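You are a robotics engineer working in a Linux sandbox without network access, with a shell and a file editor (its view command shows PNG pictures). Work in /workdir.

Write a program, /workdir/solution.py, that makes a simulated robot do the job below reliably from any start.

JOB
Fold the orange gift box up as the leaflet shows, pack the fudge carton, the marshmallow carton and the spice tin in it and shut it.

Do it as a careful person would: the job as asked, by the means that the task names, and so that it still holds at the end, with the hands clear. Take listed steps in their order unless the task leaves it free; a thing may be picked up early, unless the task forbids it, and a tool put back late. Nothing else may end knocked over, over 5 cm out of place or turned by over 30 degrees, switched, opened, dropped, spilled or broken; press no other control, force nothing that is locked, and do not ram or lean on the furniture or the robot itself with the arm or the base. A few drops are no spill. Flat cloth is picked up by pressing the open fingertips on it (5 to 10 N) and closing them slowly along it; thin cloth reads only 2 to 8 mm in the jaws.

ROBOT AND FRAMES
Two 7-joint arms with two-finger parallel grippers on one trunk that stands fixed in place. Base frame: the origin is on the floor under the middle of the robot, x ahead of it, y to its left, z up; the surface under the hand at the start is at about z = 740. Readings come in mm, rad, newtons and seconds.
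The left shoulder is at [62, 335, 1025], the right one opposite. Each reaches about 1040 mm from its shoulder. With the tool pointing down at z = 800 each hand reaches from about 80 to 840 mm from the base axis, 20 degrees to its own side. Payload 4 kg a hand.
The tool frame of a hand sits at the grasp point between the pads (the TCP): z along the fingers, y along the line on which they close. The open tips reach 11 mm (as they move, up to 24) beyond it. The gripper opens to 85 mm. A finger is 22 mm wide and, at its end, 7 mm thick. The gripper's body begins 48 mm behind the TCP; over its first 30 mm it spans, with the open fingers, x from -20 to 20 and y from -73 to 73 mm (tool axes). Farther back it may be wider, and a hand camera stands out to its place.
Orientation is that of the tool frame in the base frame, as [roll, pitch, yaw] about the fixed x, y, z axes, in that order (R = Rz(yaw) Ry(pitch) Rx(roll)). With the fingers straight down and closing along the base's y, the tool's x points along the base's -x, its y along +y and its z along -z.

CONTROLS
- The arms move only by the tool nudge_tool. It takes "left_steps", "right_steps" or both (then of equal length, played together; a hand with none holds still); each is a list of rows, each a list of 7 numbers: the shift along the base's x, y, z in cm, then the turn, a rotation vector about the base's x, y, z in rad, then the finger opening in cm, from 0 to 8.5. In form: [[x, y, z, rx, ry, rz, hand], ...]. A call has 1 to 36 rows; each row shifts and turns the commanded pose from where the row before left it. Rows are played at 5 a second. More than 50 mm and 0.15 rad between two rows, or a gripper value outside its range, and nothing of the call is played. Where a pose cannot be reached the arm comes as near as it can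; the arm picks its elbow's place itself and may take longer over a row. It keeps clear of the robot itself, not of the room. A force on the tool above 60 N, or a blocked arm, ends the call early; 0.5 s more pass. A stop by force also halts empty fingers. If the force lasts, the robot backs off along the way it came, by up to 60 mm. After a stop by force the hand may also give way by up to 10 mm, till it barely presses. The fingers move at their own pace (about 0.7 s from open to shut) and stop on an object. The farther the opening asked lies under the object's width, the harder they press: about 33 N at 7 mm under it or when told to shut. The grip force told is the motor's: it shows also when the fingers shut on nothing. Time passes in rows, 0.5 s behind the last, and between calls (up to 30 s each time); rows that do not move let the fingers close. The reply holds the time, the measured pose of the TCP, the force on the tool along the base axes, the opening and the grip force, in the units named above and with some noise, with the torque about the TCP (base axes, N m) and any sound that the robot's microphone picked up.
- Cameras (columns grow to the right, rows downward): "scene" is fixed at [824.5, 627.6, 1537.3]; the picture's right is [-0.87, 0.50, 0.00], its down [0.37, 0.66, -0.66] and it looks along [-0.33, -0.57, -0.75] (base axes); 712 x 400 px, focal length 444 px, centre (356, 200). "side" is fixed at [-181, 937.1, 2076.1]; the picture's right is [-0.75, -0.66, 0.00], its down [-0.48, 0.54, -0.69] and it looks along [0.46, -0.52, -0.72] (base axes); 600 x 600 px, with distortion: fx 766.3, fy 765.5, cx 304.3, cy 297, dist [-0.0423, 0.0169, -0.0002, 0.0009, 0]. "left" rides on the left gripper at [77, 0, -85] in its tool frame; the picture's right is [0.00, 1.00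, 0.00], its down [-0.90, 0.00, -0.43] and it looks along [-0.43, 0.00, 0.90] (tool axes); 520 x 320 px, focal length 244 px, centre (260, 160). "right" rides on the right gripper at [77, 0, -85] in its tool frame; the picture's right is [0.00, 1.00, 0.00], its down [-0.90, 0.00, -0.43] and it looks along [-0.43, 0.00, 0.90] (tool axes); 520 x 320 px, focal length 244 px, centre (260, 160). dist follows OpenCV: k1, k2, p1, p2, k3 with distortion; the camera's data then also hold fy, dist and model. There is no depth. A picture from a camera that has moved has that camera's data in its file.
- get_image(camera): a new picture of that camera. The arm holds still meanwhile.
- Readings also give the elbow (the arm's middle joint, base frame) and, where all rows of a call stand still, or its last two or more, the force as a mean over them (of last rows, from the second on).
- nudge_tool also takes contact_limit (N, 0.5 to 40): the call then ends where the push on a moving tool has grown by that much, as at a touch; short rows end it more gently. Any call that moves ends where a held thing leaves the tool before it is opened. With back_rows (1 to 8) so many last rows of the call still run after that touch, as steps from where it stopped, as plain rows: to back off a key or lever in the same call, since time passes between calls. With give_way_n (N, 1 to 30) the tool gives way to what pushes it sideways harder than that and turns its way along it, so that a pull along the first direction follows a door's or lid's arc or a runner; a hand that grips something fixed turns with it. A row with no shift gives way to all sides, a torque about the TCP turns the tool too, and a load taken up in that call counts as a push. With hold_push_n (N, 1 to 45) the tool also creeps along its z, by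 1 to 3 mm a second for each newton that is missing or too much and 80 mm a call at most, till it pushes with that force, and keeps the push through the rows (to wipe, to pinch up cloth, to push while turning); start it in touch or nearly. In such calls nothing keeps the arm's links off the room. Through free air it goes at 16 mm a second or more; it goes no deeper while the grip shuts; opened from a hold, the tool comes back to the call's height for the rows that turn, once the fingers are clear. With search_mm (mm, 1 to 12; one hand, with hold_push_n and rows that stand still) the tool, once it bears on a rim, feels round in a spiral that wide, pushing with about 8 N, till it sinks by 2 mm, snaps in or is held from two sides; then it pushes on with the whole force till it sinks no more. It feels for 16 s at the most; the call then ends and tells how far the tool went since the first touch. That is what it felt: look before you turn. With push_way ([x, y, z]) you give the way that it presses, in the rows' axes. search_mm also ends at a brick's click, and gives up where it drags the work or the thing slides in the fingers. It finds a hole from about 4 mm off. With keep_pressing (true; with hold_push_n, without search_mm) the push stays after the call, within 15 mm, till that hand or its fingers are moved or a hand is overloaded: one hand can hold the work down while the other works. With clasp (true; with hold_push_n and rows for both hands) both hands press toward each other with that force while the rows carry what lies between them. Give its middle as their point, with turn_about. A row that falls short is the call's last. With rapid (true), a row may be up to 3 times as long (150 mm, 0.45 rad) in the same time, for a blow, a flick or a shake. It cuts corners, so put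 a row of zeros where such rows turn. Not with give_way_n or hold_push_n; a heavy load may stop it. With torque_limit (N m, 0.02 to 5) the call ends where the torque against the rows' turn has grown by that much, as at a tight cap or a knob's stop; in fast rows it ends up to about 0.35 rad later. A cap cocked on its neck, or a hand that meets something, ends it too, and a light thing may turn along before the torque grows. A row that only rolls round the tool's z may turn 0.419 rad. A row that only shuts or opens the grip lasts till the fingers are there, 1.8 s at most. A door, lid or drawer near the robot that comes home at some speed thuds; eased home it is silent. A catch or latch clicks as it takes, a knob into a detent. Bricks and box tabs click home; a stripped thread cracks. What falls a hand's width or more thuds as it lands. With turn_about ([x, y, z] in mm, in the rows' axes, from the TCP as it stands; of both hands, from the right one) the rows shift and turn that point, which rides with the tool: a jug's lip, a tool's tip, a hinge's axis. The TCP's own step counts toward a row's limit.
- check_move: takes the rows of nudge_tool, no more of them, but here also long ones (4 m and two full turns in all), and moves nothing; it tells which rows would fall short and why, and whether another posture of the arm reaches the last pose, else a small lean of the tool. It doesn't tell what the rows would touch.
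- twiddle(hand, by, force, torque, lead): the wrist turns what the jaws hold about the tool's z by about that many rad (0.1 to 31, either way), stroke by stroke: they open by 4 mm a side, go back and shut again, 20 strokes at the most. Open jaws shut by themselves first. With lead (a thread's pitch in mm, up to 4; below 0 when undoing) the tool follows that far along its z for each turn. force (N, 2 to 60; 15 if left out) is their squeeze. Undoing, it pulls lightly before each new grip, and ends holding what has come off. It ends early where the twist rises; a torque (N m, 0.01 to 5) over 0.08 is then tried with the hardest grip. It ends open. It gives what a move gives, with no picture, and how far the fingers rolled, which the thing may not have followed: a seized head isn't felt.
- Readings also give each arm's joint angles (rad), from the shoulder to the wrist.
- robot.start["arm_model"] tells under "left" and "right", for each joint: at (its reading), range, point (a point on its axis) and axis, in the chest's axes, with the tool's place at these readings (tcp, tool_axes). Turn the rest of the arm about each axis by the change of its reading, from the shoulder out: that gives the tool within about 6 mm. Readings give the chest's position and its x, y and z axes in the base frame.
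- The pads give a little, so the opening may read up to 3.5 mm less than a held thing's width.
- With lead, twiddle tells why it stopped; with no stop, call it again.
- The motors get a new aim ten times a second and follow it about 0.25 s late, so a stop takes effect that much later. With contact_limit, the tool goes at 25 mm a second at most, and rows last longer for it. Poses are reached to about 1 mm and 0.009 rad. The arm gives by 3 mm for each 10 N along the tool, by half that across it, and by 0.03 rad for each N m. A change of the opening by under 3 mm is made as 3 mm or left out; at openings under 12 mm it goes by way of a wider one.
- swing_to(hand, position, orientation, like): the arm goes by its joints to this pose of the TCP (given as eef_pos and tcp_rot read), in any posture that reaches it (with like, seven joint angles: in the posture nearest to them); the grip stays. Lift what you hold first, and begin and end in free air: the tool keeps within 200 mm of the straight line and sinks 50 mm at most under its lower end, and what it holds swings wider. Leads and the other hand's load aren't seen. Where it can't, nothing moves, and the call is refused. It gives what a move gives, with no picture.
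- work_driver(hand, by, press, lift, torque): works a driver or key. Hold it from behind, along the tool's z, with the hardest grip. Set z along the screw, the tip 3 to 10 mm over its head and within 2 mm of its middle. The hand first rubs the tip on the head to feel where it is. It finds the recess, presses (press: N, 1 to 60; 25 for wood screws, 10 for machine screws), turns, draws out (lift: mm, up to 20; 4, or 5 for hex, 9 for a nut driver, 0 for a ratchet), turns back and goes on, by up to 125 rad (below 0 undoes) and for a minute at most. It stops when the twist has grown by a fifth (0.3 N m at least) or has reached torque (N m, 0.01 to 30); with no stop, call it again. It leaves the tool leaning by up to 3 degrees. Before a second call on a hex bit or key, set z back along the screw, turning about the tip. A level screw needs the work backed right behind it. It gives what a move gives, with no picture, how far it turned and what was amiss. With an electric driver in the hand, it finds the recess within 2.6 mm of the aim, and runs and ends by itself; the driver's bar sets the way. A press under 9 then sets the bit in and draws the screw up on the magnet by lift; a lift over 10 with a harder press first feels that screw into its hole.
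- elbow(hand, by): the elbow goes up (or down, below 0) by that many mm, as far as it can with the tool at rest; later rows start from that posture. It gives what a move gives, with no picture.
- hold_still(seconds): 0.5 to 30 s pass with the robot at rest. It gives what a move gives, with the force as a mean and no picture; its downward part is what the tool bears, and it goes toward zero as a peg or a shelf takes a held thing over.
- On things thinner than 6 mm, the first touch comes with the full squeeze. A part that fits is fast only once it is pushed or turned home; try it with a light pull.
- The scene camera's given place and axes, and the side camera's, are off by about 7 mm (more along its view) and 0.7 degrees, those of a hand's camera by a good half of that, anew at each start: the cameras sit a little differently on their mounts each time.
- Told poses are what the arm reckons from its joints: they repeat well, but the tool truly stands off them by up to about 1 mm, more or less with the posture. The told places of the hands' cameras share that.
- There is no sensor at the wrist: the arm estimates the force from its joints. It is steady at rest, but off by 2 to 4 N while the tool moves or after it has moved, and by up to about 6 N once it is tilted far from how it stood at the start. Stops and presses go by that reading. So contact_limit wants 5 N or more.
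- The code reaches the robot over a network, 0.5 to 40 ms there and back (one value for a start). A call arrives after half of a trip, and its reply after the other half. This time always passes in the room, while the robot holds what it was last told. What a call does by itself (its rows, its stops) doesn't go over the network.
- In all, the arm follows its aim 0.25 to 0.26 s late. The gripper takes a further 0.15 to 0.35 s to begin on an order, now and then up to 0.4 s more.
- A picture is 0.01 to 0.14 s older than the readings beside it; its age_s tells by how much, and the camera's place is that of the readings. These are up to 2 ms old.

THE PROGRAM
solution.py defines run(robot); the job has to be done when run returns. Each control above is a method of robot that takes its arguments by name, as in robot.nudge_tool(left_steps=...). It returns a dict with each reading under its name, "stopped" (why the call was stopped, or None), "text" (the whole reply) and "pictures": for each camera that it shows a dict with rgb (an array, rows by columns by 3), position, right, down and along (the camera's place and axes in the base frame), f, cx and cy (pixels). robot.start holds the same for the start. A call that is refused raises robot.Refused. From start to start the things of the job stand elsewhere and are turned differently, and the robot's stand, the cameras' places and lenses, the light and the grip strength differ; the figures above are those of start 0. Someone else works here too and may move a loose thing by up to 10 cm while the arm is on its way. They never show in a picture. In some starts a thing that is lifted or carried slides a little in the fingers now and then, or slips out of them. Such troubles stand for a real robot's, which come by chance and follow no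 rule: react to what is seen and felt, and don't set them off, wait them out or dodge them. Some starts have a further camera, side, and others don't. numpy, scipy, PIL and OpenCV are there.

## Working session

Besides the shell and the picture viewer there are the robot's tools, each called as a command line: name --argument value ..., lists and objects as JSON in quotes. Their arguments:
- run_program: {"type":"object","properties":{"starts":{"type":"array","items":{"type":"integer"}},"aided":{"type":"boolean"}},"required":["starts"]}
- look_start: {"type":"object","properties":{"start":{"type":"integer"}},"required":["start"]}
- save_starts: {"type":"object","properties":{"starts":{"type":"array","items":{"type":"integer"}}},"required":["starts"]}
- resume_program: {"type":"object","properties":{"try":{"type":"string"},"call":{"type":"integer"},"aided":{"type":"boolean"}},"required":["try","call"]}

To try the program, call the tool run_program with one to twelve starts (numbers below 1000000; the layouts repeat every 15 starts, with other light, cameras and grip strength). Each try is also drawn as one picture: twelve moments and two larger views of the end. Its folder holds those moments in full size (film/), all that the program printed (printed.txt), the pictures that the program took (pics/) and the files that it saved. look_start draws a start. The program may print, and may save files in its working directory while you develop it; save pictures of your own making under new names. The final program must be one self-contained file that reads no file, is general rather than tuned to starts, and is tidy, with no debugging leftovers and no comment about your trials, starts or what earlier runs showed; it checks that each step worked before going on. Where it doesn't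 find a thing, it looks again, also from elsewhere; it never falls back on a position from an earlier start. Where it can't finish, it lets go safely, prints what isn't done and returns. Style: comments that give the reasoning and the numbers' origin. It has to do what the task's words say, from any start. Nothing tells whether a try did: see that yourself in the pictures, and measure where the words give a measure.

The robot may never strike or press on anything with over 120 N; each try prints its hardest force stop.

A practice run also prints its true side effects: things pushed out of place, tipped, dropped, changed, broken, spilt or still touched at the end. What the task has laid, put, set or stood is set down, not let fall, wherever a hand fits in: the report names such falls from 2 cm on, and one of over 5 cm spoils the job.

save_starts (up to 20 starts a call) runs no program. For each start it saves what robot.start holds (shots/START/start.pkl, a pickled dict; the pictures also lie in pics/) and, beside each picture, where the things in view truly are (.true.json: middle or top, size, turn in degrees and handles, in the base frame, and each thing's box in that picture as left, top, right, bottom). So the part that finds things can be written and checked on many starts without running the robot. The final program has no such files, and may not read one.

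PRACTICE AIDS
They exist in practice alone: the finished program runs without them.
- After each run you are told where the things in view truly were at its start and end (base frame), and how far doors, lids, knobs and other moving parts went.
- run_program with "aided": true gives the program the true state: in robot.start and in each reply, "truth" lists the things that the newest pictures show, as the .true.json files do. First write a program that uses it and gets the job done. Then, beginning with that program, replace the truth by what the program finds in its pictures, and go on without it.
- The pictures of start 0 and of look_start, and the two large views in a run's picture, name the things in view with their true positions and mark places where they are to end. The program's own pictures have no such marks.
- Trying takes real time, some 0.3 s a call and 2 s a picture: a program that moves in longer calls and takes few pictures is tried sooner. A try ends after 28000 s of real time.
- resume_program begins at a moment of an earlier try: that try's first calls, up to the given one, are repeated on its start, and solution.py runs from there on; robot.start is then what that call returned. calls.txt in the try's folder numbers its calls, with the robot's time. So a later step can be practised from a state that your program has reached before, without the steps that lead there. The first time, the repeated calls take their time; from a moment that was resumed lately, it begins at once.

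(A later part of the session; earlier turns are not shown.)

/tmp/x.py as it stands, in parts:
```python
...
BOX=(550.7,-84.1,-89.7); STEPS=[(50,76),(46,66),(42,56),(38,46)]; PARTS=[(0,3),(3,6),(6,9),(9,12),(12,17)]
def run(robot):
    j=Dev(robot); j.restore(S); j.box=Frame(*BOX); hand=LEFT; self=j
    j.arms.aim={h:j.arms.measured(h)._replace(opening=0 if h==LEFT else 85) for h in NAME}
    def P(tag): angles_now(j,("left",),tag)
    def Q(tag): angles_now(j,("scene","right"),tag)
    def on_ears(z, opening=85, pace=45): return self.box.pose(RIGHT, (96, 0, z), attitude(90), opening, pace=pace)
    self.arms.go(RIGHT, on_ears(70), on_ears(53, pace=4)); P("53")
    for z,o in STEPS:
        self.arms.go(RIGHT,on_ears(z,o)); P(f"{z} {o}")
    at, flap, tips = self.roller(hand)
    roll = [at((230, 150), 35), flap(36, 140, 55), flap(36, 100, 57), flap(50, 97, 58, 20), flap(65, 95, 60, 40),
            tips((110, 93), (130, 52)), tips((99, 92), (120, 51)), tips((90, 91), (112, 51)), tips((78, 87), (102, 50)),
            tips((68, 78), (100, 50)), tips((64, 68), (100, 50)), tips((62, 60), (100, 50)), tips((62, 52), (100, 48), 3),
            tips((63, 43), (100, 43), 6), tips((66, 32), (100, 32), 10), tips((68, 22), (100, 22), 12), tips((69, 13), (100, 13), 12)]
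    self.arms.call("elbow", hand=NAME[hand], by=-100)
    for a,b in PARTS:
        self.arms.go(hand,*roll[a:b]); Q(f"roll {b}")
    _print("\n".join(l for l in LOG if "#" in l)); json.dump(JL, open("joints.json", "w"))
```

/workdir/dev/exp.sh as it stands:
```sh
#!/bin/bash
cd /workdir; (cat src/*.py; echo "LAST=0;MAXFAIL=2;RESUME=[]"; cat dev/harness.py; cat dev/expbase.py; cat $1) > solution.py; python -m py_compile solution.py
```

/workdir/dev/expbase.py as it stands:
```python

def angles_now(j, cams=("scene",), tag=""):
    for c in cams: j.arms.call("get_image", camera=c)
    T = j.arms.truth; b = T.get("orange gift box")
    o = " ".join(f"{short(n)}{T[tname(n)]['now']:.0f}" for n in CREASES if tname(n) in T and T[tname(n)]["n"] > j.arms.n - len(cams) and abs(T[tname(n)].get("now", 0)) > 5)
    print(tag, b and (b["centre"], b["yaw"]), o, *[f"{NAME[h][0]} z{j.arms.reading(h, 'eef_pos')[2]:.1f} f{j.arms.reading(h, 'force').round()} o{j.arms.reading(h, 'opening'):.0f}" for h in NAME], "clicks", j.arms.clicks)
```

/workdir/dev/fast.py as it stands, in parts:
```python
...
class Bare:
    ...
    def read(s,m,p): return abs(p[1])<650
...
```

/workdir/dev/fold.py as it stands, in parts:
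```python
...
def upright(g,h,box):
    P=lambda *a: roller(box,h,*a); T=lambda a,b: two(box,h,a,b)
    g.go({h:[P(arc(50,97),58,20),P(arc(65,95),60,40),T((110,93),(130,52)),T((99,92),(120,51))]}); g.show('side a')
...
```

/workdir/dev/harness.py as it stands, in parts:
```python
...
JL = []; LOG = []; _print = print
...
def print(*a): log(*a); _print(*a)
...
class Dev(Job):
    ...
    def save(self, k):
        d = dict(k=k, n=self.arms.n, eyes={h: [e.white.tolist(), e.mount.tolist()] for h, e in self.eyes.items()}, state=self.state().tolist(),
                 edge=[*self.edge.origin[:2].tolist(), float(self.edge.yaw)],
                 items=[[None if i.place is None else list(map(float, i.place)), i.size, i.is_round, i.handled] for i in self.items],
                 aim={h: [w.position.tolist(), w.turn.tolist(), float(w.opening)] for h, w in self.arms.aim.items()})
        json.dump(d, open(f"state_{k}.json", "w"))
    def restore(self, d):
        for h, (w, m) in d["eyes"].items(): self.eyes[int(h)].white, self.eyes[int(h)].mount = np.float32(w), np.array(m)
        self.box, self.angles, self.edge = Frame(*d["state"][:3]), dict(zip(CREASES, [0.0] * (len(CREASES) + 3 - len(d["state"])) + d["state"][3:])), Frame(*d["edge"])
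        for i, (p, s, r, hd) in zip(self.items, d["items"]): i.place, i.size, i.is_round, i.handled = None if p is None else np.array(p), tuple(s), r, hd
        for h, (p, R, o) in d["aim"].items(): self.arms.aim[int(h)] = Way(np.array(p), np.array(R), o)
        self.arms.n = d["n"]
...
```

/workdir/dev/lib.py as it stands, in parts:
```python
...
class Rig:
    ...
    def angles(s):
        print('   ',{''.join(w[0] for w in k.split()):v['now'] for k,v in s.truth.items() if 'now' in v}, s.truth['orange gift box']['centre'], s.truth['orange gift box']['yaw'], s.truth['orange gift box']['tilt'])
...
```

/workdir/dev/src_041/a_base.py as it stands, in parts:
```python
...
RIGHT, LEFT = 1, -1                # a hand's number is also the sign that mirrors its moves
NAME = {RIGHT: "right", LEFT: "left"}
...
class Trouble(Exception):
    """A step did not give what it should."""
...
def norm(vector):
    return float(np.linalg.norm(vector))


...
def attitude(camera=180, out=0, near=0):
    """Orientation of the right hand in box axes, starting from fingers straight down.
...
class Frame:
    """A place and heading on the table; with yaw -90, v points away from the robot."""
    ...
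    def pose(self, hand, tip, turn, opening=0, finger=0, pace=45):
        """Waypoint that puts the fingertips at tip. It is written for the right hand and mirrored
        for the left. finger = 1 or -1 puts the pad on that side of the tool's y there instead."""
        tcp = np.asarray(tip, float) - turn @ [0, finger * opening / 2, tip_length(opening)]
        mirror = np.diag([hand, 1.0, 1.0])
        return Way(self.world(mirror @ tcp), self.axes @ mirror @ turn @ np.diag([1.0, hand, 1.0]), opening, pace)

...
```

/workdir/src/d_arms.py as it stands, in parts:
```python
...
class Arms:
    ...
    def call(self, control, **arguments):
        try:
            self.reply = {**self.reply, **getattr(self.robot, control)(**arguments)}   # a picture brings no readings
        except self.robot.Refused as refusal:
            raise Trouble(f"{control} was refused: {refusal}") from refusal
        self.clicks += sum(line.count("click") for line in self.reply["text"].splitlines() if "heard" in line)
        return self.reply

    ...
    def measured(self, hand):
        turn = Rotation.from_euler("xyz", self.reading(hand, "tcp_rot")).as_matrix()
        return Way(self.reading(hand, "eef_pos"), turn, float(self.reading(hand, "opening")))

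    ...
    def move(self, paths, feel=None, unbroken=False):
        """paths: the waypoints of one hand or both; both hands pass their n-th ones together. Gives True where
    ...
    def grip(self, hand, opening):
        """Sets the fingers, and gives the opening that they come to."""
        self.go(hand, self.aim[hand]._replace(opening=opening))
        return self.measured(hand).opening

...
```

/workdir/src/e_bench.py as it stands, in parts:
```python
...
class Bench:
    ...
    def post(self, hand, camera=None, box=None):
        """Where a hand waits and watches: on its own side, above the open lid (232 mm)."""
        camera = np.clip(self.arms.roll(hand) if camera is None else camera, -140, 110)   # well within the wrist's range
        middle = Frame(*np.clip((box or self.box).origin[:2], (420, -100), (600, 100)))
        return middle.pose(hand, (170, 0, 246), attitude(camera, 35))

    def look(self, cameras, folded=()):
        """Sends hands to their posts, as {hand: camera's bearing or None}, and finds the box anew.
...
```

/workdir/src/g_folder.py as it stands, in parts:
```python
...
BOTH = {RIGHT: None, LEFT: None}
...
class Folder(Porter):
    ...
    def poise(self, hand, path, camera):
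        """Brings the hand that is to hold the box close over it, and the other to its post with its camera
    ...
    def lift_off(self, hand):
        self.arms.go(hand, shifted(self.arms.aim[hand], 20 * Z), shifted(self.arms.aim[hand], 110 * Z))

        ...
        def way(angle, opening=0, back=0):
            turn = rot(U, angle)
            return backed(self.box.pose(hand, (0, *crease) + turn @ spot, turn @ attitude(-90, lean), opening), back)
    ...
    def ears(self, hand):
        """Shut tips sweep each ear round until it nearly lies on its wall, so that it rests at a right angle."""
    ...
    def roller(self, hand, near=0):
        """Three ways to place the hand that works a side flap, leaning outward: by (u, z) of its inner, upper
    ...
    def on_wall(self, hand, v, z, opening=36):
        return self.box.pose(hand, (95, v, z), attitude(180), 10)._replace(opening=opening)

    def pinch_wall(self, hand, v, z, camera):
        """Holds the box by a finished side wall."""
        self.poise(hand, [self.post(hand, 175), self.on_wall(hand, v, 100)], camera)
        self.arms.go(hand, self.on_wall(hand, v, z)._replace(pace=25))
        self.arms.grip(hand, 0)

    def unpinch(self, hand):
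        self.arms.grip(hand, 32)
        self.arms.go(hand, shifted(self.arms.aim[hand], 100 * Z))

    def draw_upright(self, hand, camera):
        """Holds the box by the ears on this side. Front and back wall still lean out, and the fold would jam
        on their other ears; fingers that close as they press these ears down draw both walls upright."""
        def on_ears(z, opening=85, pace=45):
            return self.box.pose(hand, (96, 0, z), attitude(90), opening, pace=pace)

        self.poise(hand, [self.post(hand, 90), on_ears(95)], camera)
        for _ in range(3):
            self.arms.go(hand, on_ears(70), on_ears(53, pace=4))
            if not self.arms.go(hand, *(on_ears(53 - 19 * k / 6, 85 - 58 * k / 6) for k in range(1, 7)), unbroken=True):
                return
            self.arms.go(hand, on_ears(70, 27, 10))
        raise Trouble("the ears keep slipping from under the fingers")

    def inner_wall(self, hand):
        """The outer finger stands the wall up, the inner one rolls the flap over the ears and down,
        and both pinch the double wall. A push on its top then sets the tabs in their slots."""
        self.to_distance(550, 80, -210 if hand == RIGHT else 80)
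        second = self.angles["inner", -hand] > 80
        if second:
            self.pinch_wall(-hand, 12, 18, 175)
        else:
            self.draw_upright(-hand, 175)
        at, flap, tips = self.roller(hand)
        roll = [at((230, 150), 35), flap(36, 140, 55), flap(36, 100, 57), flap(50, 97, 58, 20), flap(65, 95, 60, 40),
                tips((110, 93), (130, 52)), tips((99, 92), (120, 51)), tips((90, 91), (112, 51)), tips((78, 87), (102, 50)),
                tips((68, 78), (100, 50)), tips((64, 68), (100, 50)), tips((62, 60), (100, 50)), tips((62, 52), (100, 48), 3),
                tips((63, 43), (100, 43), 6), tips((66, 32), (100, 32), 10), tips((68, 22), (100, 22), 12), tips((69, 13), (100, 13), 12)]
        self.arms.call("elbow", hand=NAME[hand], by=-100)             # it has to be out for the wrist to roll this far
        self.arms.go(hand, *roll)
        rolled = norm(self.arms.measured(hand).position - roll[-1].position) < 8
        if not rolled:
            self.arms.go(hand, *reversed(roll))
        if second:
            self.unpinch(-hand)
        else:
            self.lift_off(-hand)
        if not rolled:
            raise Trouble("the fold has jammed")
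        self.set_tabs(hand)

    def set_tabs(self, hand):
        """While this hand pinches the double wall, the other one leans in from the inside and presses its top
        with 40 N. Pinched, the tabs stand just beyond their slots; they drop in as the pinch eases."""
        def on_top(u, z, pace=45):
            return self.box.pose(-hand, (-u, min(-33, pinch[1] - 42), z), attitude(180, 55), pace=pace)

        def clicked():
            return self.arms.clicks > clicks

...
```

resume_program --try "047_start45" --call 203 --aided true

```text
start 45: the program ran to its end; ended at 426 s after 27 calls; force stops 0; side effects: gift box left inner is still touched; picture: runs/048_start45/film.png
truly, at the start (base frame, mm): orange gift box middle [525.0, 51.0, 741.0], turned -100.0 degrees; fudge carton middle [605.0, 407.0, 755.0], turned 167.0 degrees; orange gift box inside top [529.0, 50.0, 743.0], turned -100.0 degrees; marshmallow carton middle [453.0, 354.0, 756.0], turned -24.0 degrees; spice tin middle [722.0, -229.0, 756.0], turned -171.0 degrees; orange gift box right outer wall middle [502.0, -74.0, 741.0], turned to 0.0 degrees (shut 90.0, open 0.0); orange gift box right wall top middle [496.0, -106.0, 741.0], turned to 0.0 degrees (shut 90.0, open 0.0); orange gift box right back ear middle [591.0, -85.0, 741.0], turned to 0.0 degrees (shut 90.0, open 0.0); orange gift box right inner wall middle [490.0, -137.0, 741.0], turned to 0.0 degrees (shut 90.0, open 0.0); orange gift box right front ear middle [415.0, -53.0, 741.0], turned to -0.0 degrees (shut 90.0, open 0.0); orange gift box right lid wing middle [683.0, -88.0, 741.0], turned to 0.0 degrees (shut 90.0, open 0.0); orange gift box back wall middle [614.0, 35.0, 741.0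], turned to -0.0 degrees (shut 90.0, open 0.0); orange gift box front wall middle [436.0, 67.0, 741.0], turned to 0.0 degrees (shut 90.0, open 0.0); orange gift box lid middle [701.0, 19.0, 741.0], turned to -0.0 degrees (shut 90.0, open 0.0); orange gift box left front ear middle [459.0, 187.0, 741.0], turned to -0.0 degrees (shut 90.0, open 0.0); orange gift box left inner wall middle [559.0, 240.0, 741.0], turned to 0.0 degrees (shut 90.0, open 0.0)
truly, at the end (base frame, mm): orange gift box middle [566.0, -245.0, 741.0], turned -88.0 degrees; fudge carton middle [605.0, 407.0, 755.0], turned 167.0 degrees; orange gift box inside top [570.0, -245.0, 743.0], turned -88.0 degrees; marshmallow carton middle [459.0, 400.0, 756.0], turned -24.0 degrees; spice tin middle [719.0, -401.0, 756.0], turned -171.0 degrees; orange gift box left front ear middle [522.0, -152.0, 775.0], turned to 92.3 degrees (shut 90.0, open 0.0); orange gift box left inner wall middle [560.0, -63.0, 783.0], turned to -0.8 degrees (shut 90.0, open 0.0); orange gift box left back ear middle [608.0, -146.0, 776.0], turned to 85.8 degrees (shut 90.0, open 0.0); orange gift box left outer wall middle [562.0, -120.0, 755.0], turned to 27.0 degrees (shut 90.0, open 0.0); orange gift box front wall middle [498.0, -247.0, 769.0], turned to 76.1 degrees (shut 90.0, open 0.0); orange gift box left wall top middle [561.0, -92.0, 769.0], turned to -1.1 degrees (shut 90.0, open 0.0); orange gift box back wall middle [637.0, -242.0, 769.0], turned to 71.4 degrees (shut 90.0, open 0.0); orange gift box left lid wing middle [659.0, -134.0, 856.0], turned to 13.1 degrees (shut 90.0, open 0.0); orange gift box lid middle [666.0, -241.0, 853.0], turned to -1.0 degrees (shut 90.0, open 0.0); orange gift box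 right front ear middle [528.0, -341.0, 775.0], turned to 90.7 degrees (shut 90.0, open 0.0); orange gift box right back ear middle [614.0, -338.0, 776.0], turned to 90.0 degrees (shut 90.0, open 0.0)
truly, parts that move: orange gift box right outer wall turns from 90 (shut) to 0 (open) degrees: 0 at the start, 0 to 93.6 on the way, 47.7 at the end; orange gift box right wall top turns from 90 (shut) to 0 (open) degrees: 0 at the start, 0 to 6.2 on the way, 1.2 at the end; orange gift box right back ear turns from 90 (shut) to 0 (open) degrees: 0 at the start, 0 to 159.5 on the way, 90 at the end; orange gift box right inner wall turns from 90 (shut) to 0 (open) degrees: 0 at the start, 0 to 5.3 on the way, 1.3 at the end; orange gift box right front ear turns from 90 (shut) to 0 (open) degrees: -0 at the start, -0 to 158 on the way, 90.7 at the end; orange gift box right lid wing turns from 90 (shut) to 0 (open) degrees: 0 at the start, -1.1 to 0 on the way, -1 at the end; orange gift box back wall turns from 90 (shut) to 0 (open) degrees: -0 at the start, -0.8 to 134 on the way, 71.4 at the end; orange gift box front wall turns from 90 (shut) to 0 (open) degrees: 0 at the start, 0 to 132.7 on the way, 76.1 at the end
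53 ([552.0, -82.0, 741.0], -90.0) fr78 ba75 Rfe91 Rbe90 Ro49 Lw14 r z809.3 f[ 0. -2.  8.] o87 l z1005.8 f[ 1. -3.  1.] o0 clicks 0
50 76 ([552.0, -82.0, 741.0], -90.0) fr86 ba83 Rfe91 Rbe90 Ro49 Lw14 r z808.1 f[-0. -2.  8.] o78 l z1005.8 f[ 1. -3.  1.] o0 clicks 0
46 66 ([552.0, -82.0, 741.0], -90.0) fr92 ba87 Rfe91 Rbe91 Ro49 Lw14 r z808.9 f[-0. -2. 11.] o68 l z1005.9 f[ 1. -3.  1.] o0 clicks 0
42 56 ([552.0, -82.0, 741.0], -90.0) fr92 ba89 Rfe91 Rbe91 Ro49 Lw14 r z807.7 f[-1. -2.  9.] o60 l z1005.9 f[ 1. -3.  1.] o0 clicks 0
38 46 ([552.0, -82.0, 741.0], -90.0) fr92 ba88 Rfe91 Rbe91 Ro49 Lw14 r z808.6 f[-3. -3. 18.] o50 l z1006.0 f[ 2. -2.  1.] o0 clicks 0
roll 3 ([552.0, -82.0, 742.0], -90.0) Rfe91 Rbe91 Ro49 Lfe93 Lbe86 Lo48 r z808.6 f[-2. -2. 17.] o50 l z805.6 f[ 1. -3. -1.] o0 clicks 0
roll 6 ([552.0, -85.0, 752.0], -90.0) Rfe95 Rbe98 Ro48 Lfe93 Lbe89 Lo78 Lt-6 Li-8 r z806.6 f[ 0. -2. 13.] o50 l z822.0 f[0. 2. 3.] o45 clicks 0
roll 9 ([553.0, -100.0, 757.0], -90.0) Rfe113 Rbe116 Ro48 Lfe93 Lbe89 Lo83 Lt-14 Li-13 r z805.9 f[-2. -2. 10.] o50 l z821.2 f[1. 6. 2.] o44 clicks 0
roll 12 ([557.0, -194.0, 741.0], -87.0) fr76 ba72 Rfe91 Rbe90 Lfe92 Lbe86 Lw13 Lo54 r z800.0 f[-0. -2. -0.] o46 l z817.4 f[-2. -1. -1.] o40 clicks 0
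roll 17 ([566.0, -245.0, 741.0], -88.0) fr76 ba71 Rfe91 Rbe90 Lfe92 Lbe86 Lw13 Lo27 r z799.8 f[ 0. -2. -0.] o46 l z776.5 f[ 0. -2. -1.] o31 clicks 0
  #209 run:1568 TEXT ['stopped in row 5 (right hand): the held thing left the tool; the commanded pose is now the measured one']
```

```bash
cd /workdir && python - <<'E'
s=open('src/g_folder.py').read()
a=s.index('    def draw_upright(self, hand, camera):'); b=s.index('        at, flap, tips = self.roller(hand)\n        roll =')
new='''    def pinch_ears(self, hand):
        """Holds the box by the ends of both ears on this side. Front and back wall still lean out, and a fold
        would jam on their raised ears. So the other hand first draws them upright: its fingers
        press its own ears down, and close as the ears' corners come inward."""
        def on_ears(z, opening=85, pace=45):
            return self.box.pose(-hand, (96, 0, z), attitude(90), opening, pace=pace)

        self.poise(-hand, [self.post(-hand, 90), on_ears(95)], 175)
        self.arms.move({-hand: [on_ears(70), on_ears(53, pace=4)], hand: [self.on_wall(hand, 0, 150), self.on_wall(hand, 0, 100)]})
        self.arms.go(-hand, on_ears(49, 74), on_ears(44, 62), on_ears(38, 48))
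        self.arms.go(hand, self.on_wall(hand, 0, 12)._replace(pace=25))
        self.arms.grip(hand, 0)
        self.arms.go(-hand, on_ears(60, 48, 10), on_ears(150, 48), self.post(-hand, 175))

    def inner_wall(self, hand):
        """The outer finger stands the wall up, the inner one rolls the flap over the ears and down,
        and both pinch the double wall. A push on its top then sets the tabs in their slots."""
        self.to_distance(550, 80, -210 if hand == RIGHT else 80)
        if self.angles["inner", -hand] > 80:
            self.pinch_wall(-hand, 12, 18, 175)
        else:
            self.pinch_ears(-hand)
'''
s=s[:a]+new+s[b:]
s=s.replace('''        if second:
            self.unpinch(-hand)
        else:
            self.lift_off(-hand)
''','''        self.unpinch(-hand)
''')
open('src/g_folder.py','w').write(s)
E
cat > dev/x5.py <<'E'
class X(Dev):
    def to_distance(self,*a): pass
    def pinch_ears(self,h):
        super().pinch_ears(h); angles_now(self,("left",),"pinched")
        go=self.arms.go
        def go2(hand,*path,**k):
            if len(path)==17:
                for a,b in PARTS: go(hand,*path[a:b]); angles_now(self,("scene","right"),f"roll {b}")
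            else: return go(hand,*path,**k)
        self.arms.go=go2
def run(robot):
    j=X(robot); j.restore(S); j.box=Frame(*BOX)
    j.arms.aim={h:j.arms.measured(h)._replace(opening=0) for h in NAME}
    try: j.inner_wall(LEFT); j.look(BOTH,{("outer", LEFT): 90, ("top", LEFT): 91, ("inner", LEFT): 87})
    except Trouble as t: print(t)
    _print("\n".join(l for l in LOG if "#" in l)); json.dump(JL, open("joints.json", "w"))
E
(cat dev/S45.py; echo "BOX=(550.7,-84.1,-89.7); PARTS=[(0,6),(6,9),(9,12),(12,17)]"; cat dev/x5.py) > /tmp/x.py; dev/exp.sh /tmp/x.py
```

```text
(no output)
```

resume_program --try "047_start45" --call 203 --aided true

```text
start 45: the program ran to its end; ended at 449 s after 38 calls; force stops 0; side effects: none; picture: runs/049_start45/film.png
truly, at the start (base frame, mm): orange gift box middle [525.0, 51.0, 741.0], turned -100.0 degrees; fudge carton middle [605.0, 407.0, 755.0], turned 167.0 degrees; orange gift box inside top [529.0, 50.0, 743.0], turned -100.0 degrees; marshmallow carton middle [453.0, 354.0, 756.0], turned -24.0 degrees; spice tin middle [722.0, -229.0, 756.0], turned -171.0 degrees; orange gift box right outer wall middle [502.0, -74.0, 741.0], turned to 0.0 degrees (shut 90.0, open 0.0); orange gift box right wall top middle [496.0, -106.0, 741.0], turned to 0.0 degrees (shut 90.0, open 0.0); orange gift box right back ear middle [591.0, -85.0, 741.0], turned to 0.0 degrees (shut 90.0, open 0.0); orange gift box right inner wall middle [490.0, -137.0, 741.0], turned to 0.0 degrees (shut 90.0, open 0.0); orange gift box right front ear middle [415.0, -53.0, 741.0], turned to -0.0 degrees (shut 90.0, open 0.0); orange gift box right lid wing middle [683.0, -88.0, 741.0], turned to 0.0 degrees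 (shut 90.0, open 0.0); orange gift box back wall middle [614.0, 35.0, 741.0], turned to -0.0 degrees (shut 90.0, open 0.0); orange gift box front wall middle [436.0, 67.0, 741.0], turned to 0.0 degrees (shut 90.0, open 0.0); orange gift box lid middle [701.0, 19.0, 741.0], turned to -0.0 degrees (shut 90.0, open 0.0); orange gift box left front ear middle [459.0, 187.0, 741.0], turned to -0.0 degrees (shut 90.0, open 0.0); orange gift box left inner wall middle [559.0, 240.0, 741.0], turned to 0.0 degrees (shut 90.0, open 0.0)
truly, at the end (base frame, mm): orange gift box middle [559.0, -88.0, 741.0], turned -94.0 degrees; fudge carton middle [605.0, 407.0, 755.0], turned 167.0 degrees; orange gift box inside top [563.0, -89.0, 743.0], turned -94.0 degrees; marshmallow carton middle [459.0, 400.0, 756.0], turned -24.0 degrees; spice tin middle [719.0, -401.0, 756.0], turned -171.0 degrees; orange gift box right lid wing middle [649.0, -204.0, 855.0], turned to 0.0 degrees (shut 90.0, open 0.0); orange gift box right front ear middle [510.0, -179.0, 775.0], turned to 91.0 degrees (shut 90.0, open 0.0); orange gift box right back ear middle [595.0, -186.0, 776.0], turned to 90.4 degrees (shut 90.0, open 0.0); orange gift box right inner wall middle [546.0, -258.0, 801.0], turned to 1.2 degrees (shut 90.0, open 0.0); orange gift box right wall top middle [548.0, -234.0, 780.0], turned to 1.1 degrees (shut 90.0, open 0.0); orange gift box right outer wall middle [550.0, -209.0, 760.0], turned to 38.8 degrees (shut 90.0, open 0.0); orange gift box lid middle [656.0, -96.0, 854.0], turned to -2.4 degrees (shut 90.0, open 0.0); orange gift box left inner wall middle [568.0, 40.0, 820.0], turned to 15.8 degrees (shut 90.0, open 0.0); orange gift box front wall middle [491.0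, -83.0, 769.0], turned to 76.2 degrees (shut 90.0, open 0.0); orange gift box back wall middle [628.0, -94.0, 769.0], turned to 73.3 degrees (shut 90.0, open 0.0); orange gift box tuck flap middle [684.0, -98.0, 934.0], turned to 0.0 degrees (shut 90.0, open 0.0)
truly, parts that move: orange gift box right outer wall turns from 90 (shut) to 0 (open) degrees: 0 at the start, 0 to 48.7 on the way, 38.8 at the end; orange gift box right wall top turns from 90 (shut) to 0 (open) degrees: 0 at the start, 0 to 1.3 on the way, 1.1 at the end; orange gift box right back ear turns from 90 (shut) to 0 (open) degrees: 0 at the start, 0 to 100.8 on the way, 90.4 at the end; orange gift box right inner wall turns from 90 (shut) to 0 (open) degrees: 0 at the start, 0 to 1.4 on the way, 1.2 at the end; orange gift box right front ear turns from 90 (shut) to 0 (open) degrees: -0 at the start, -0 to 100.1 on the way, 91 at the end; orange gift box right lid wing turns from 90 (shut) to 0 (open) degrees: 0 at the start, 0 to 0 on the way, 0 at the end; orange gift box back wall turns from 90 (shut) to 0 (open) degrees: -0 at the start, -0 to 89.4 on the way, 73.3 at the end; orange gift box front wall turns from 90 (shut) to 0 (open) degrees: 0 at the start, 0 to 92.1 on the way, 76.2 at the end
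pinched ([552.0, -80.0, 742.0], -90.0) fr92 ba89 Rfe90 Rbe90 Ro38 Lfe93 Lw10 r z777.1 f[-1. -0.  2.] o3 l z1006.8 f[ 2. -0. -1.] o0 clicks 0
roll 6 ([553.0, -89.0, 743.0], -90.0) Rfe94 Rbe94 Ro38 Lfe93 Lbe89 Lw12 Lo79 Lt-7 Li-9 r z777.0 f[ 0. -8.  3.] o4 l z822.1 f[3. 7. 0.] o47 clicks 0
roll 9 ([556.0, -91.0, 742.0], -93.0) Rfe100 Rbe100 Ro39 Lfe92 Lbe91 Lw12 Lo90 Lt6 r z777.3 f[-1. -2.  4.] o4 l z820.8 f[ 2. -0.  0.] o45 clicks 0
roll 12 ([556.0, -92.0, 741.0], -93.0) Rfe100 Rbe101 Ro39 Lfe93 Lbe92 Lw12 Lo90 Lt63 Li12 r z777.1 f[-0. -2.  5.] o4 l z820.9 f[ 1. -1.  3.] o42 clicks 0
roll 17 ([559.0, -89.0, 741.0], -94.0) fr92 Rfe98 Rbe100 Ro39 Lfe93 Lbe92 Lo88 Lt75 Li36 r z777.5 f[ 1. -0.  2.] o4 l z785.8 f[-0. -3. 10.] o40 clicks 0
roll 6 ([558.0, -89.0, 741.0], -94.0) Rfe98 Rbe99 Ro39 Lfe93 Lbe92 Lw12 Lo90 Lt56 Li19 r z777.6 f[-1. -1.  3.] o4 l z818.4 f[1. 1. 4.] o42 clicks 0
roll 9 ([558.0, -89.0, 742.0], -94.0) Rfe98 Rbe99 Ro39 Lfe93 Lbe87 Lw12 Lo79 Lt41 Li16 r z777.6 f[-1. -1.  4.] o4 l z820.8 f[ 2. -1.  1.] o44 clicks 0
roll 12 ([558.0, -89.0, 741.0], -94.0) fr91 Rfe98 Rbe99 Ro39 Lfe93 Lbe86 Lo56 Lt41 Li16 r z777.7 f[-1. -1.  3.] o4 l z822.6 f[ 0. -2.  1.] o47 clicks 0
roll 17 ([559.0, -89.0, 741.0], -94.0) fr91 ba81 Rfe97 Rbe99 Ro39 Lt39 Li16 r z777.7 f[-2. -1.  5.] o4 l z910.6 f[ 1. -2. -0.] o0 clicks 0
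the fold has jammed
  #192 look q0.88 at [551.8 -80.5 -89.9] err[-0.2  1.5  0.1] fr72/71 ba69/69 Rfe88 Rbe91 Ro52 Lfe99/93 Lbe90/86 Lw15/14 Lo50/48
  #197 pinch_ears:1238 TEXT ['stopped in row 5 (left hand): the held thing left the tool; the commanded pose is now the measured one']
```

```bash
cd /workdir && ls runs/049_start45/pics/*.png runs/048_start45/pics/*.png | xargs -n1 basename | tr '\n' ' '; cat dev/mont.py
```

```text
240_left.png 242_left.png 244_left.png 246_left.png 248_left.png 250_left.png 253_scene.png 254_right.png 256_scene.png 257_right.png 259_scene.png 260_right.png 263_scene.png 264_right.png 266_scene.png 267_right.png 241_left.png 245_right.png 253_left.png 256_scene.png 257_right.png 259_scene.png 260_right.png 262_scene.png 263_right.png 265_scene.png 266_right.png 268_scene.png 269_right.png 271_scene.png 272_right.png 274_scene.png 275_right.png 277_scene.png 278_right.png import sys
from PIL import Image, ImageDraw
# usage: mont.py out cols scale files...
out,cols,sc=sys.argv[1],int(sys.argv[2]),float(sys.argv[3]); fs=sys.argv[4:]
ims=[Image.open(f).convert('RGB') for f in fs]
ims=[i.resize((int(i.width*sc),int(i.height*sc)),Image.LANCZOS) for i in ims]
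w=max(i.width for i in ims);h=max(i.height for i in ims)
W=Image.new('RGB',(w*cols,h*((len(ims)+cols-1)//cols)))
for k,(i,f) in enumerate(zip(ims,fs)):
    ImageDraw.Draw(i).text((3,3),f.split('/')[-1],fill=(0,255,255)); W.paste(i,((k%cols)*w,(k//cols)*h))
W.save(out)
```

```bash
cd /workdir && python - <<'E'
from PIL import Image
fs=['runs/048_start45/pics/256_scene.png','runs/048_start45/pics/259_scene.png','runs/049_start45/pics/256_scene.png','runs/049_start45/pics/259_scene.png']
for k,f in enumerate(fs): Image.open(f).crop((290,90,550,290)).resize((650,500),Image.LANCZOS).save(f'/tmp/c{k}.png')
E
python dev/mont.py /tmp/m.png 2 1 /tmp/c0.png /tmp/c1.png /tmp/c2.png /tmp/c3.png
```

```text
(no output)
```

View /tmp/m.png

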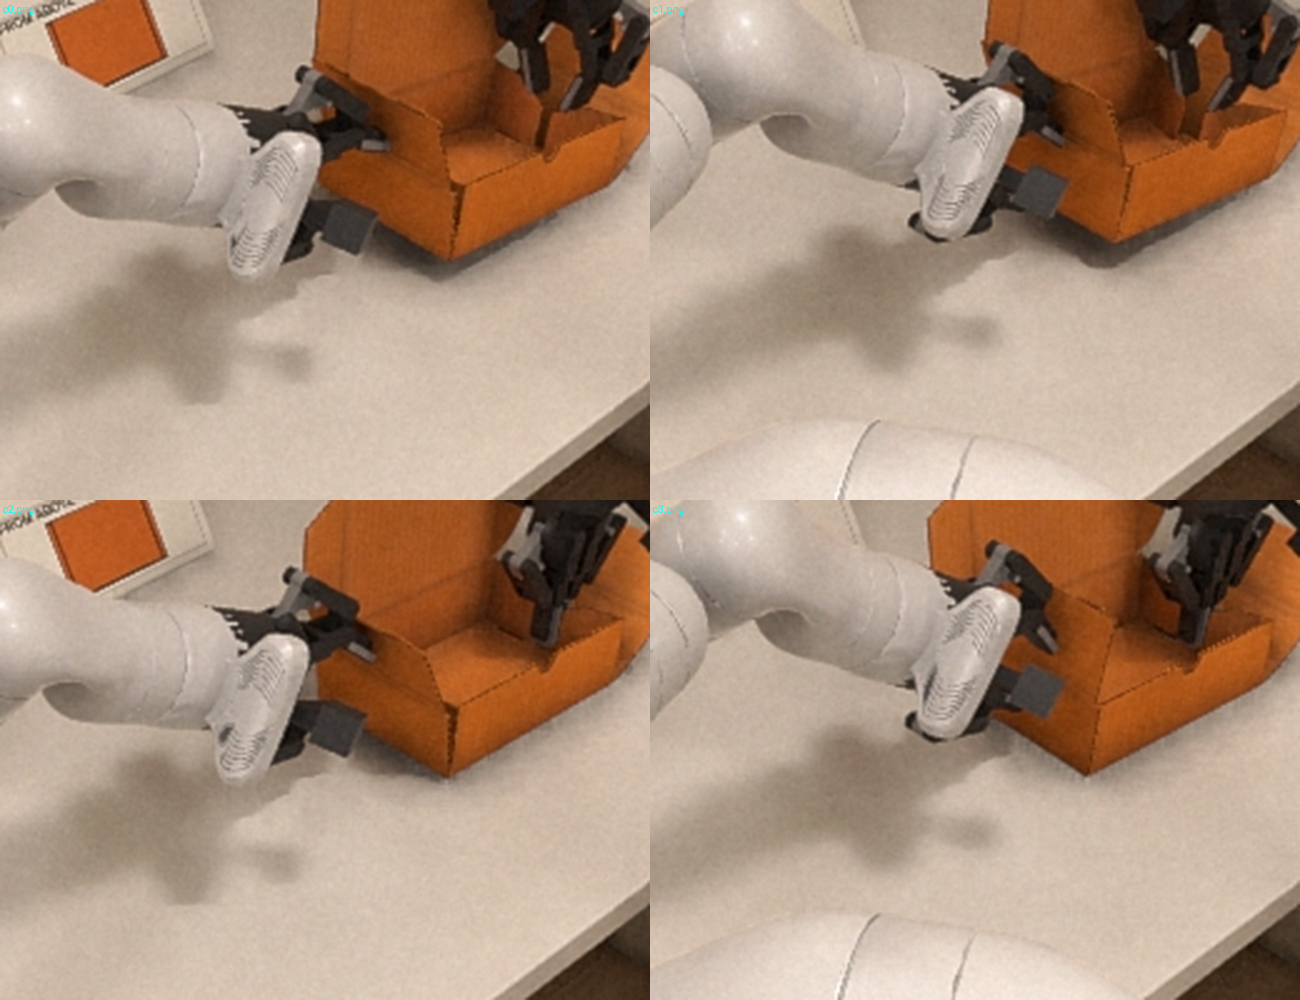

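```bash
cd /workdir && sed -i 's/flap(36, 140, 55), flap(36, 100, 57), flap(50, 97, 58, 20), flap(65, 95, 60, 40),/flap(36, 140, 58), flap(36, 106, 64), flap(50, 105, 64, 20), flap(65, 101, 64, 40),/' dev/x4.py && (cat dev/S45.py; echo "BOX=(551.8,-80.5,-89.9); STEPS=[(49,74),(44,62),(38,48)]; PARTS=[(0,4),(4,5),(5,6),(6,9),(9,12),(12,17)]"; cat dev/x4.py) > /tmp/x.py; dev/exp.sh /tmp/x.py
```

```text
(no output)
```

resume_program --try "047_start45" --call 203 --aided true

```text
start 45: the program ran to its end; ended at 427 s after 28 calls; force stops 0; side effects: none; picture: runs/050_start45/film.png
truly, at the start (base frame, mm): orange gift box middle [525.0, 51.0, 741.0], turned -100.0 degrees; fudge carton middle [605.0, 407.0, 755.0], turned 167.0 degrees; orange gift box inside top [529.0, 50.0, 743.0], turned -100.0 degrees; marshmallow carton middle [453.0, 354.0, 756.0], turned -24.0 degrees; spice tin middle [722.0, -229.0, 756.0], turned -171.0 degrees; orange gift box right outer wall middle [502.0, -74.0, 741.0], turned to 0.0 degrees (shut 90.0, open 0.0); orange gift box right wall top middle [496.0, -106.0, 741.0], turned to 0.0 degrees (shut 90.0, open 0.0); orange gift box right back ear middle [591.0, -85.0, 741.0], turned to 0.0 degrees (shut 90.0, open 0.0); orange gift box right inner wall middle [490.0, -137.0, 741.0], turned to 0.0 degrees (shut 90.0, open 0.0); orange gift box right front ear middle [415.0, -53.0, 741.0], turned to -0.0 degrees (shut 90.0, open 0.0); orange gift box right lid wing middle [683.0, -88.0, 741.0], turned to 0.0 degrees (shut 90.0, open 0.0); orange gift box back wall middle [614.0, 35.0, 741.0], turned to -0.0 degrees (shut 90.0, open 0.0); orange gift box front wall middle [436.0, 67.0,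 741.0], turned to 0.0 degrees (shut 90.0, open 0.0); orange gift box lid middle [701.0, 19.0, 741.0], turned to -0.0 degrees (shut 90.0, open 0.0); orange gift box left front ear middle [459.0, 187.0, 741.0], turned to -0.0 degrees (shut 90.0, open 0.0); orange gift box left inner wall middle [559.0, 240.0, 741.0], turned to 0.0 degrees (shut 90.0, open 0.0)
truly, at the end (base frame, mm): orange gift box middle [563.0, -234.0, 741.0], turned -90.0 degrees; fudge carton middle [605.0, 407.0, 755.0], turned 167.0 degrees; orange gift box inside top [567.0, -234.0, 743.0], turned -90.0 degrees; marshmallow carton middle [459.0, 400.0, 756.0], turned -24.0 degrees; spice tin middle [719.0, -401.0, 756.0], turned -171.0 degrees; orange gift box left front ear middle [522.0, -140.0, 775.0], turned to 92.2 degrees (shut 90.0, open 0.0); orange gift box left outer wall middle [564.0, -116.0, 763.0], turned to 48.2 degrees (shut 90.0, open 0.0); orange gift box left back ear middle [608.0, -137.0, 776.0], turned to 86.0 degrees (shut 90.0, open 0.0); orange gift box left wall top middle [564.0, -95.0, 787.0], turned to 1.4 degrees (shut 90.0, open 0.0); orange gift box front wall middle [495.0, -233.0, 769.0], turned to 76.2 degrees (shut 90.0, open 0.0); orange gift box left inner wall middle [564.0, -74.0, 812.0], turned to 1.3 degrees (shut 90.0, open 0.0); orange gift box back wall middle [633.0, -234.0, 769.0], turned to 73.0 degrees (shut 90.0, open 0.0); orange gift box left lid wing middle [658.0, -127.0, 856.0], turned to 10.3 degrees (shut 90.0, open 0.0); orange gift box lid middle [661.0, -235.0, 854.0], turned to -1.2 degrees (shut 90.0, open 0.0); orange gift box right front ear middle [521.0, -328.0, 775.0], turned to 90.9 degrees (shut 90.0, open 0.0); orange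 gift box right back ear middle [606.0, -329.0, 776.0], turned to 90.3 degrees (shut 90.0, open 0.0)
truly, parts that move: orange gift box right outer wall turns from 90 (shut) to 0 (open) degrees: 0 at the start, 0 to 48.7 on the way, 47 at the end; orange gift box right wall top turns from 90 (shut) to 0 (open) degrees: 0 at the start, 0 to 1.3 on the way, 1.2 at the end; orange gift box right back ear turns from 90 (shut) to 0 (open) degrees: 0 at the start, 0 to 138.8 on the way, 90.3 at the end; orange gift box right inner wall turns from 90 (shut) to 0 (open) degrees: 0 at the start, 0 to 1.4 on the way, 1.3 at the end; orange gift box right front ear turns from 90 (shut) to 0 (open) degrees: -0 at the start, -0 to 141.8 on the way, 90.9 at the end; orange gift box right lid wing turns from 90 (shut) to 0 (open) degrees: 0 at the start, -0.6 to 0 on the way, -0.5 at the end; orange gift box back wall turns from 90 (shut) to 0 (open) degrees: -0 at the start, -0 to 91.4 on the way, 73 at the end; orange gift box front wall turns from 90 (shut) to 0 (open) degrees: 0 at the start, 0 to 92.2 on the way, 76.2 at the end
53 ([552.0, -82.0, 741.0], -90.0) fr78 ba76 Rfe91 Rbe90 Ro49 Lw14 r z808.8 f[ 0. -1.  9.] o88 l z1005.8 f[ 1. -3. -0.] o0 clicks 0
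49 74 ([552.0, -82.0, 741.0], -90.0) fr86 ba83 Rfe91 Rbe91 Ro49 Lw14 r z808.5 f[-1. -1.  8.] o77 l z1005.8 f[ 1. -3. -0.] o0 clicks 0
44 62 ([552.0, -82.0, 741.0], -90.0) fr92 ba87 Rfe91 Rbe91 Ro49 Lw14 r z808.5 f[-2. -2. 11.] o64 l z1005.9 f[ 1. -3. -0.] o0 clicks 0
38 48 ([552.0, -82.0, 741.0], -90.0) fr92 ba91 li-8 Rfe91 Rbe91 Ro49 Lw14 r z807.4 f[-0. -1. 13.] o51 l z1005.9 f[ 1. -3. -0.] o0 clicks 0
roll 4 ([552.0, -82.0, 741.0], -90.0) fr92 ba91 Rfe91 Rbe91 Ro49 Lo48 r z807.3 f[-1. -1. 13.] o51 l z817.5 f[ 2. -2.  2.] o20 clicks 0
roll 5 ([552.0, -82.0, 742.0], -90.0) Rfe91 Rbe91 Ro49 Lbe88 Lw14 Lo61 r z807.3 f[-0. -1. 13.] o51 l z820.7 f[-1. -2. -1.] o40 clicks 0
roll 6 ([551.0, -88.0, 749.0], -90.0) Rfe99 Rbe101 Ro48 Lfe92 Lbe89 Lo76 Li-5 r z806.5 f[ 0. -4. 13.] o52 l z822.1 f[1. 2. 2.] o46 clicks 0
roll 9 ([551.0, -92.0, 758.0], -90.0) Rfe109 Rbe111 Ro47 Lfe92 Lbe89 Lo85 Lt-17 Li-15 r z806.4 f[ 1. -3. 11.] o52 l z821.1 f[2. 5. 3.] o44 clicks 0
roll 12 ([552.0, -127.0, 741.0], -89.0) fr92 ba88 Rfe142 Rbe139 Ro47 Lfe92 Lbe90 Lw12 Lo90 Li6 r z801.6 f[ 0. -0.  4.] o50 l z816.4 f[ 0.  0. -1.] o40 clicks 0
roll 17 ([563.0, -234.0, 741.0], -90.0) fr76 ba73 Rfe91 Rbe90 Lfe92 Lbe86 Lw10 Lo48 r z799.0 f[ 0. -1.  0.] o48 l z776.3 f[ 1. -1. -1.] o32 clicks 0
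  #213 run:1564 TEXT ['stopped in row 5 (right hand): the held thing left the tool; the commanded pose is now the measured one']
```

```bash
cd /workdir && python - <<'E'
s=open('src/g_folder.py').read()
a=s.index('    def pinch_ears(self, hand):'); b=s.index('    def set_tabs(self, hand):')
new='''    def inner_wall(self, hand):
        """The outer finger stands the wall up, the inner one rolls the flap over the ears and down,
        and both pinch the double wall. The other hand holds the box by its side."""
        def on_ears(z, opening=85, pace=45):
            return self.box.pose(-hand, (96, 0, z), attitude(90), opening, pace=pace)

        self.to_distance(550, 80, -210 if hand == RIGHT else 80)
        second = self.angles["inner", -hand] > 80
        if second:
            self.pinch_wall(-hand, 12, 18, 175)
        else:
            self.poise(-hand, [self.post(-hand, 90), on_ears(95)], 175)
            self.arms.go(-hand, on_ears(70), on_ears(53, pace=4))
        at, flap, tips = self.roller(hand)
        rise = [at((230, 150), 35), flap(36, 140, 55), flap(33, 102, 60), flap(50, 100, 60, 20), flap(65, 97, 62, 40),
                tips((110, 93), (130, 52)), tips((99, 92), (120, 51))]
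        roll = [tips((90, 91), (112, 51)), tips((78, 87), (102, 50)), tips((68, 78), (100, 50)), tips((64, 68), (100, 50)),
                tips((62, 60), (100, 50)), tips((62, 52), (100, 48), 3), tips((63, 43), (100, 43), 6),
                tips((66, 32), (100, 32), 10), tips((68, 22), (100, 22), 12), tips((69, 13), (100, 13), 12)]
        self.arms.call("elbow", hand=NAME[hand], by=-100)             # it has to be out for the wrist to roll this far
        self.arms.go(hand, *rise)
        if not second:
            # Front and back wall still lean out, and the fold would jam on their raised ears. Fingers that press
            # the far ears down, closing as their corners come inward, draw both walls upright. Done any
            # sooner, this would bring the lid's flap into the wall's way.
            self.arms.go(-hand, on_ears(49, 74), on_ears(44, 62), on_ears(37, 48))
        self.arms.go(hand, *roll)
        rolled = norm(self.arms.measured(hand).position - roll[-1].position) < 8
        if not rolled:
            self.arms.go(hand, *reversed(rise + roll))
        if second:
            self.unpinch(-hand)
        else:
            self.lift_off(-hand)
        if not rolled:
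            raise Trouble("the fold has jammed")
        self.set_tabs(hand)

'''
s=s[:a]+new+s[b:]
open('src/g_folder.py','w').write(s)
E
cat > dev/x5.py <<'E'
class X(Dev):
    def to_distance(self,*a): pass
    def poise(self,*a): pass
def run(robot):
    j=X(robot); j.restore(S); j.box=Frame(*BOX)
    j.arms.aim={h:j.arms.measured(h)._replace(opening=0 if h==LEFT else 85) for h in NAME}
    go=j.arms.go
    def go2(hand,*path,**k):
        if len(path)==10:
            angles_now(j,("scene","right"),"drawn")
            for a,b in PARTS: go(hand,*path[a:b]); angles_now(j,("scene","right"),f"roll {b}")
        else:
            r=go(hand,*path,**k)
            if len(path)==7: angles_now(j,("scene","right"),"risen")
            return r
    j.arms.go=go2
    try: j.inner_wall(LEFT); j.look(BOTH,{("outer", LEFT): 90, ("top", LEFT): 91, ("inner", LEFT): 87})
    except Trouble as t: print(t)
    _print("\n".join(l for l in LOG if "#" in l)); json.dump(JL, open("joints.json", "w"))
E
(cat dev/S45.py; echo "BOX=(551.8,-80.5,-89.9); PARTS=[(0,2),(2,5),(5,10)]"; cat dev/x5.py) > /tmp/x.py; dev/exp.sh /tmp/x.py
```

```text
(no output)
```

resume_program --try "047_start45" --call 203 --aided true

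```text
start 45: the program ran to its end; ended at 454 s after 33 calls; force stops 0; side effects: none; picture: runs/051_start45/film.png
truly, at the start (base frame, mm): orange gift box middle [525.0, 51.0, 741.0], turned -100.0 degrees; fudge carton middle [605.0, 407.0, 755.0], turned 167.0 degrees; orange gift box inside top [529.0, 50.0, 743.0], turned -100.0 degrees; marshmallow carton middle [453.0, 354.0, 756.0], turned -24.0 degrees; spice tin middle [722.0, -229.0, 756.0], turned -171.0 degrees; orange gift box right outer wall middle [502.0, -74.0, 741.0], turned to 0.0 degrees (shut 90.0, open 0.0); orange gift box right wall top middle [496.0, -106.0, 741.0], turned to 0.0 degrees (shut 90.0, open 0.0); orange gift box right back ear middle [591.0, -85.0, 741.0], turned to 0.0 degrees (shut 90.0, open 0.0); orange gift box right inner wall middle [490.0, -137.0, 741.0], turned to 0.0 degrees (shut 90.0, open 0.0); orange gift box right front ear middle [415.0, -53.0, 741.0], turned to -0.0 degrees (shut 90.0, open 0.0); orange gift box right lid wing middle [683.0, -88.0, 741.0], turned to 0.0 degrees (shut 90.0, open 0.0); orange gift box back wall middle [614.0, 35.0, 741.0], turned to -0.0 degrees (shut 90.0, open 0.0); orange gift box front wall middle [436.0, 67.0, 741.0], turned to 0.0 degrees (shut 90.0, open 0.0); orange gift box lid middle [701.0, 19.0, 741.0], turned to -0.0 degrees (shut 90.0, open 0.0); orange gift box left front ear middle [459.0, 187.0, 741.0], turned to -0.0 degrees (shut 90.0, open 0.0); orange gift box left inner wall middle [559.0, 240.0, 741.0], turned to 0.0 degrees (shut 90.0, open 0.0)
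truly, at the end (base frame, mm): orange gift box middle [554.0, -90.0, 741.0], turned -91.0 degrees; fudge carton middle [605.0, 407.0, 755.0], turned 167.0 degrees; orange gift box inside top [558.0, -90.0, 743.0], turned -91.0 degrees; marshmallow carton middle [459.0, 400.0, 756.0], turned -24.0 degrees; spice tin middle [719.0, -401.0, 756.0], turned -171.0 degrees; orange gift box left lid wing middle [620.0, 18.0, 861.0], turned to 10.2 degrees (shut 90.0, open 0.0); orange gift box right lid wing middle [621.0, -199.0, 861.0], turned to -0.4 degrees (shut 90.0, open 0.0); orange gift box right inner wall middle [552.0, -252.0, 810.0], turned to 1.1 degrees (shut 90.0, open 0.0); orange gift box tuck flap middle [628.0, -90.0, 944.0], turned to 0.0 degrees (shut 90.0, open 0.0); orange gift box left wall top middle [555.0, 6.0, 800.0], turned to 87.6 degrees (shut 90.0, open 0.0); orange gift box right wall top middle [553.0, -230.0, 786.0], turned to 1.0 degrees (shut 90.0, open 0.0); orange gift box lid middle [622.0, -90.0, 859.0], turned to -0.9 degrees (shut 90.0, open 0.0); orange gift box left outer wall middle [555.0, 9.0, 771.0], turned to 89.5 degrees (shut 90.0, open 0.0); orange gift box left inner wall middle [555.0, 2.0, 771.0], turned to 91.7 degrees (shut 90.0, open 0.0); orange gift box right outer wall middle [553.0, -208.0, 763.0], turned to 46.1 degrees (shut 90.0, open 0.0); orange gift box left front ear middle [520.0, 6.0, 770.0], turned to 89.5 degrees (shut 90.0, open 0.0)
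truly, parts that move: orange gift box right outer wall turns from 90 (shut) to 0 (open) degrees: 0 at the start, 0 to 48.7 on the way, 46.1 at the end; orange gift box right wall top turns from 90 (shut) to 0 (open) degrees: 0 at the start, 0 to 1.3 on the way, 1 at the end; orange gift box right back ear turns from 90 (shut) to 0 (open) degrees: 0 at the start, 0 to 91.2 on the way, 89 at the end; orange gift box right inner wall turns from 90 (shut) to 0 (open) degrees: 0 at the start, 0 to 1.4 on the way, 1.1 at the end; orange gift box right front ear turns from 90 (shut) to 0 (open) degrees: -0 at the start, -0 to 91.6 on the way, 88.2 at the end; orange gift box right lid wing turns from 90 (shut) to 0 (open) degrees: 0 at the start, -0.4 to 0 on the way, -0.4 at the end; orange gift box back wall turns from 90 (shut) to 0 (open) degrees: -0 at the start, -0 to 87.2 on the way, 87.2 at the end; orange gift box front wall turns from 90 (shut) to 0 (open) degrees: 0 at the start, 0 to 90.3 on the way, 87.3 at the end
risen ([552.0, -82.0, 742.0], -90.0) Rfe91 Rbe90 Ro49 Lfe93 Lbe89 Lw14 Lo89 r z807.3 f[ 0. -1.  6.] o88 l z820.4 f[ 2. -1. -1.] o46 clicks 0
drawn ([552.0, -82.0, 742.0], -90.0) Rfe92 Rbe91 Ro49 Lfe93 Lbe90 Lw6 Lo89 r z806.9 f[ 0. -0. 12.] o52 l z820.8 f[ 0. -0. -1.] o46 clicks 0
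roll 2 ([552.0, -82.0, 742.0], -90.0) Rfe91 Rbe91 Ro49 Lfe93 Lbe90 Lw6 Lo90 Lt21 Li14 r z806.8 f[ 0. -1. 12.] o52 l z820.6 f[1. 1. 1.] o44 clicks 0
roll 5 ([552.0, -82.0, 741.0], -90.0) Rfe92 Rbe91 Ro49 Lfe93 Lbe90 Lw10 Lo90 Lt81 Li9 r z806.6 f[ 0. -0. 11.] o52 l z817.9 f[1. 1. 3.] o40 clicks 0
roll 10 ([552.0, -82.0, 741.0], -90.0) Rfe91 Rbe91 Ro49 Lfe92 Lbe90 Lo90 Lt98 Li58 r z806.6 f[-0. -1. 12.] o52 l z776.2 f[ 1. -3.  1.] o32 clicks 0
  #206 go2:1561 TEXT ['stopped in row 3 (right hand): the held thing left the tool; the commanded pose is now the measured one']
  #210 look q0.97 at [553.2 -91.3 -90. ] err[ 0.2  0.7 -0. ] fr85/83 ba83/83 Rfe89 Rbe91/89 Ro48 Lfe96/90 Lbe90/90 Lw14/10 Lo93/90 Lt80/70 Li98/110
  #212 force {1: 36, -1: 3}
  #213 go2:1561 TEXT ['heard: click, click']
  #221 look q0.97 at [553.4 -91.1 -90.5] err[-0.6 -1.1  0.5] fr89 ba87 Rfe91 Rbe93 Ro48/46 Lfe95/90 Lbe90 Lw9/10 Lo91/90 Lt83/88 Li98/92
```

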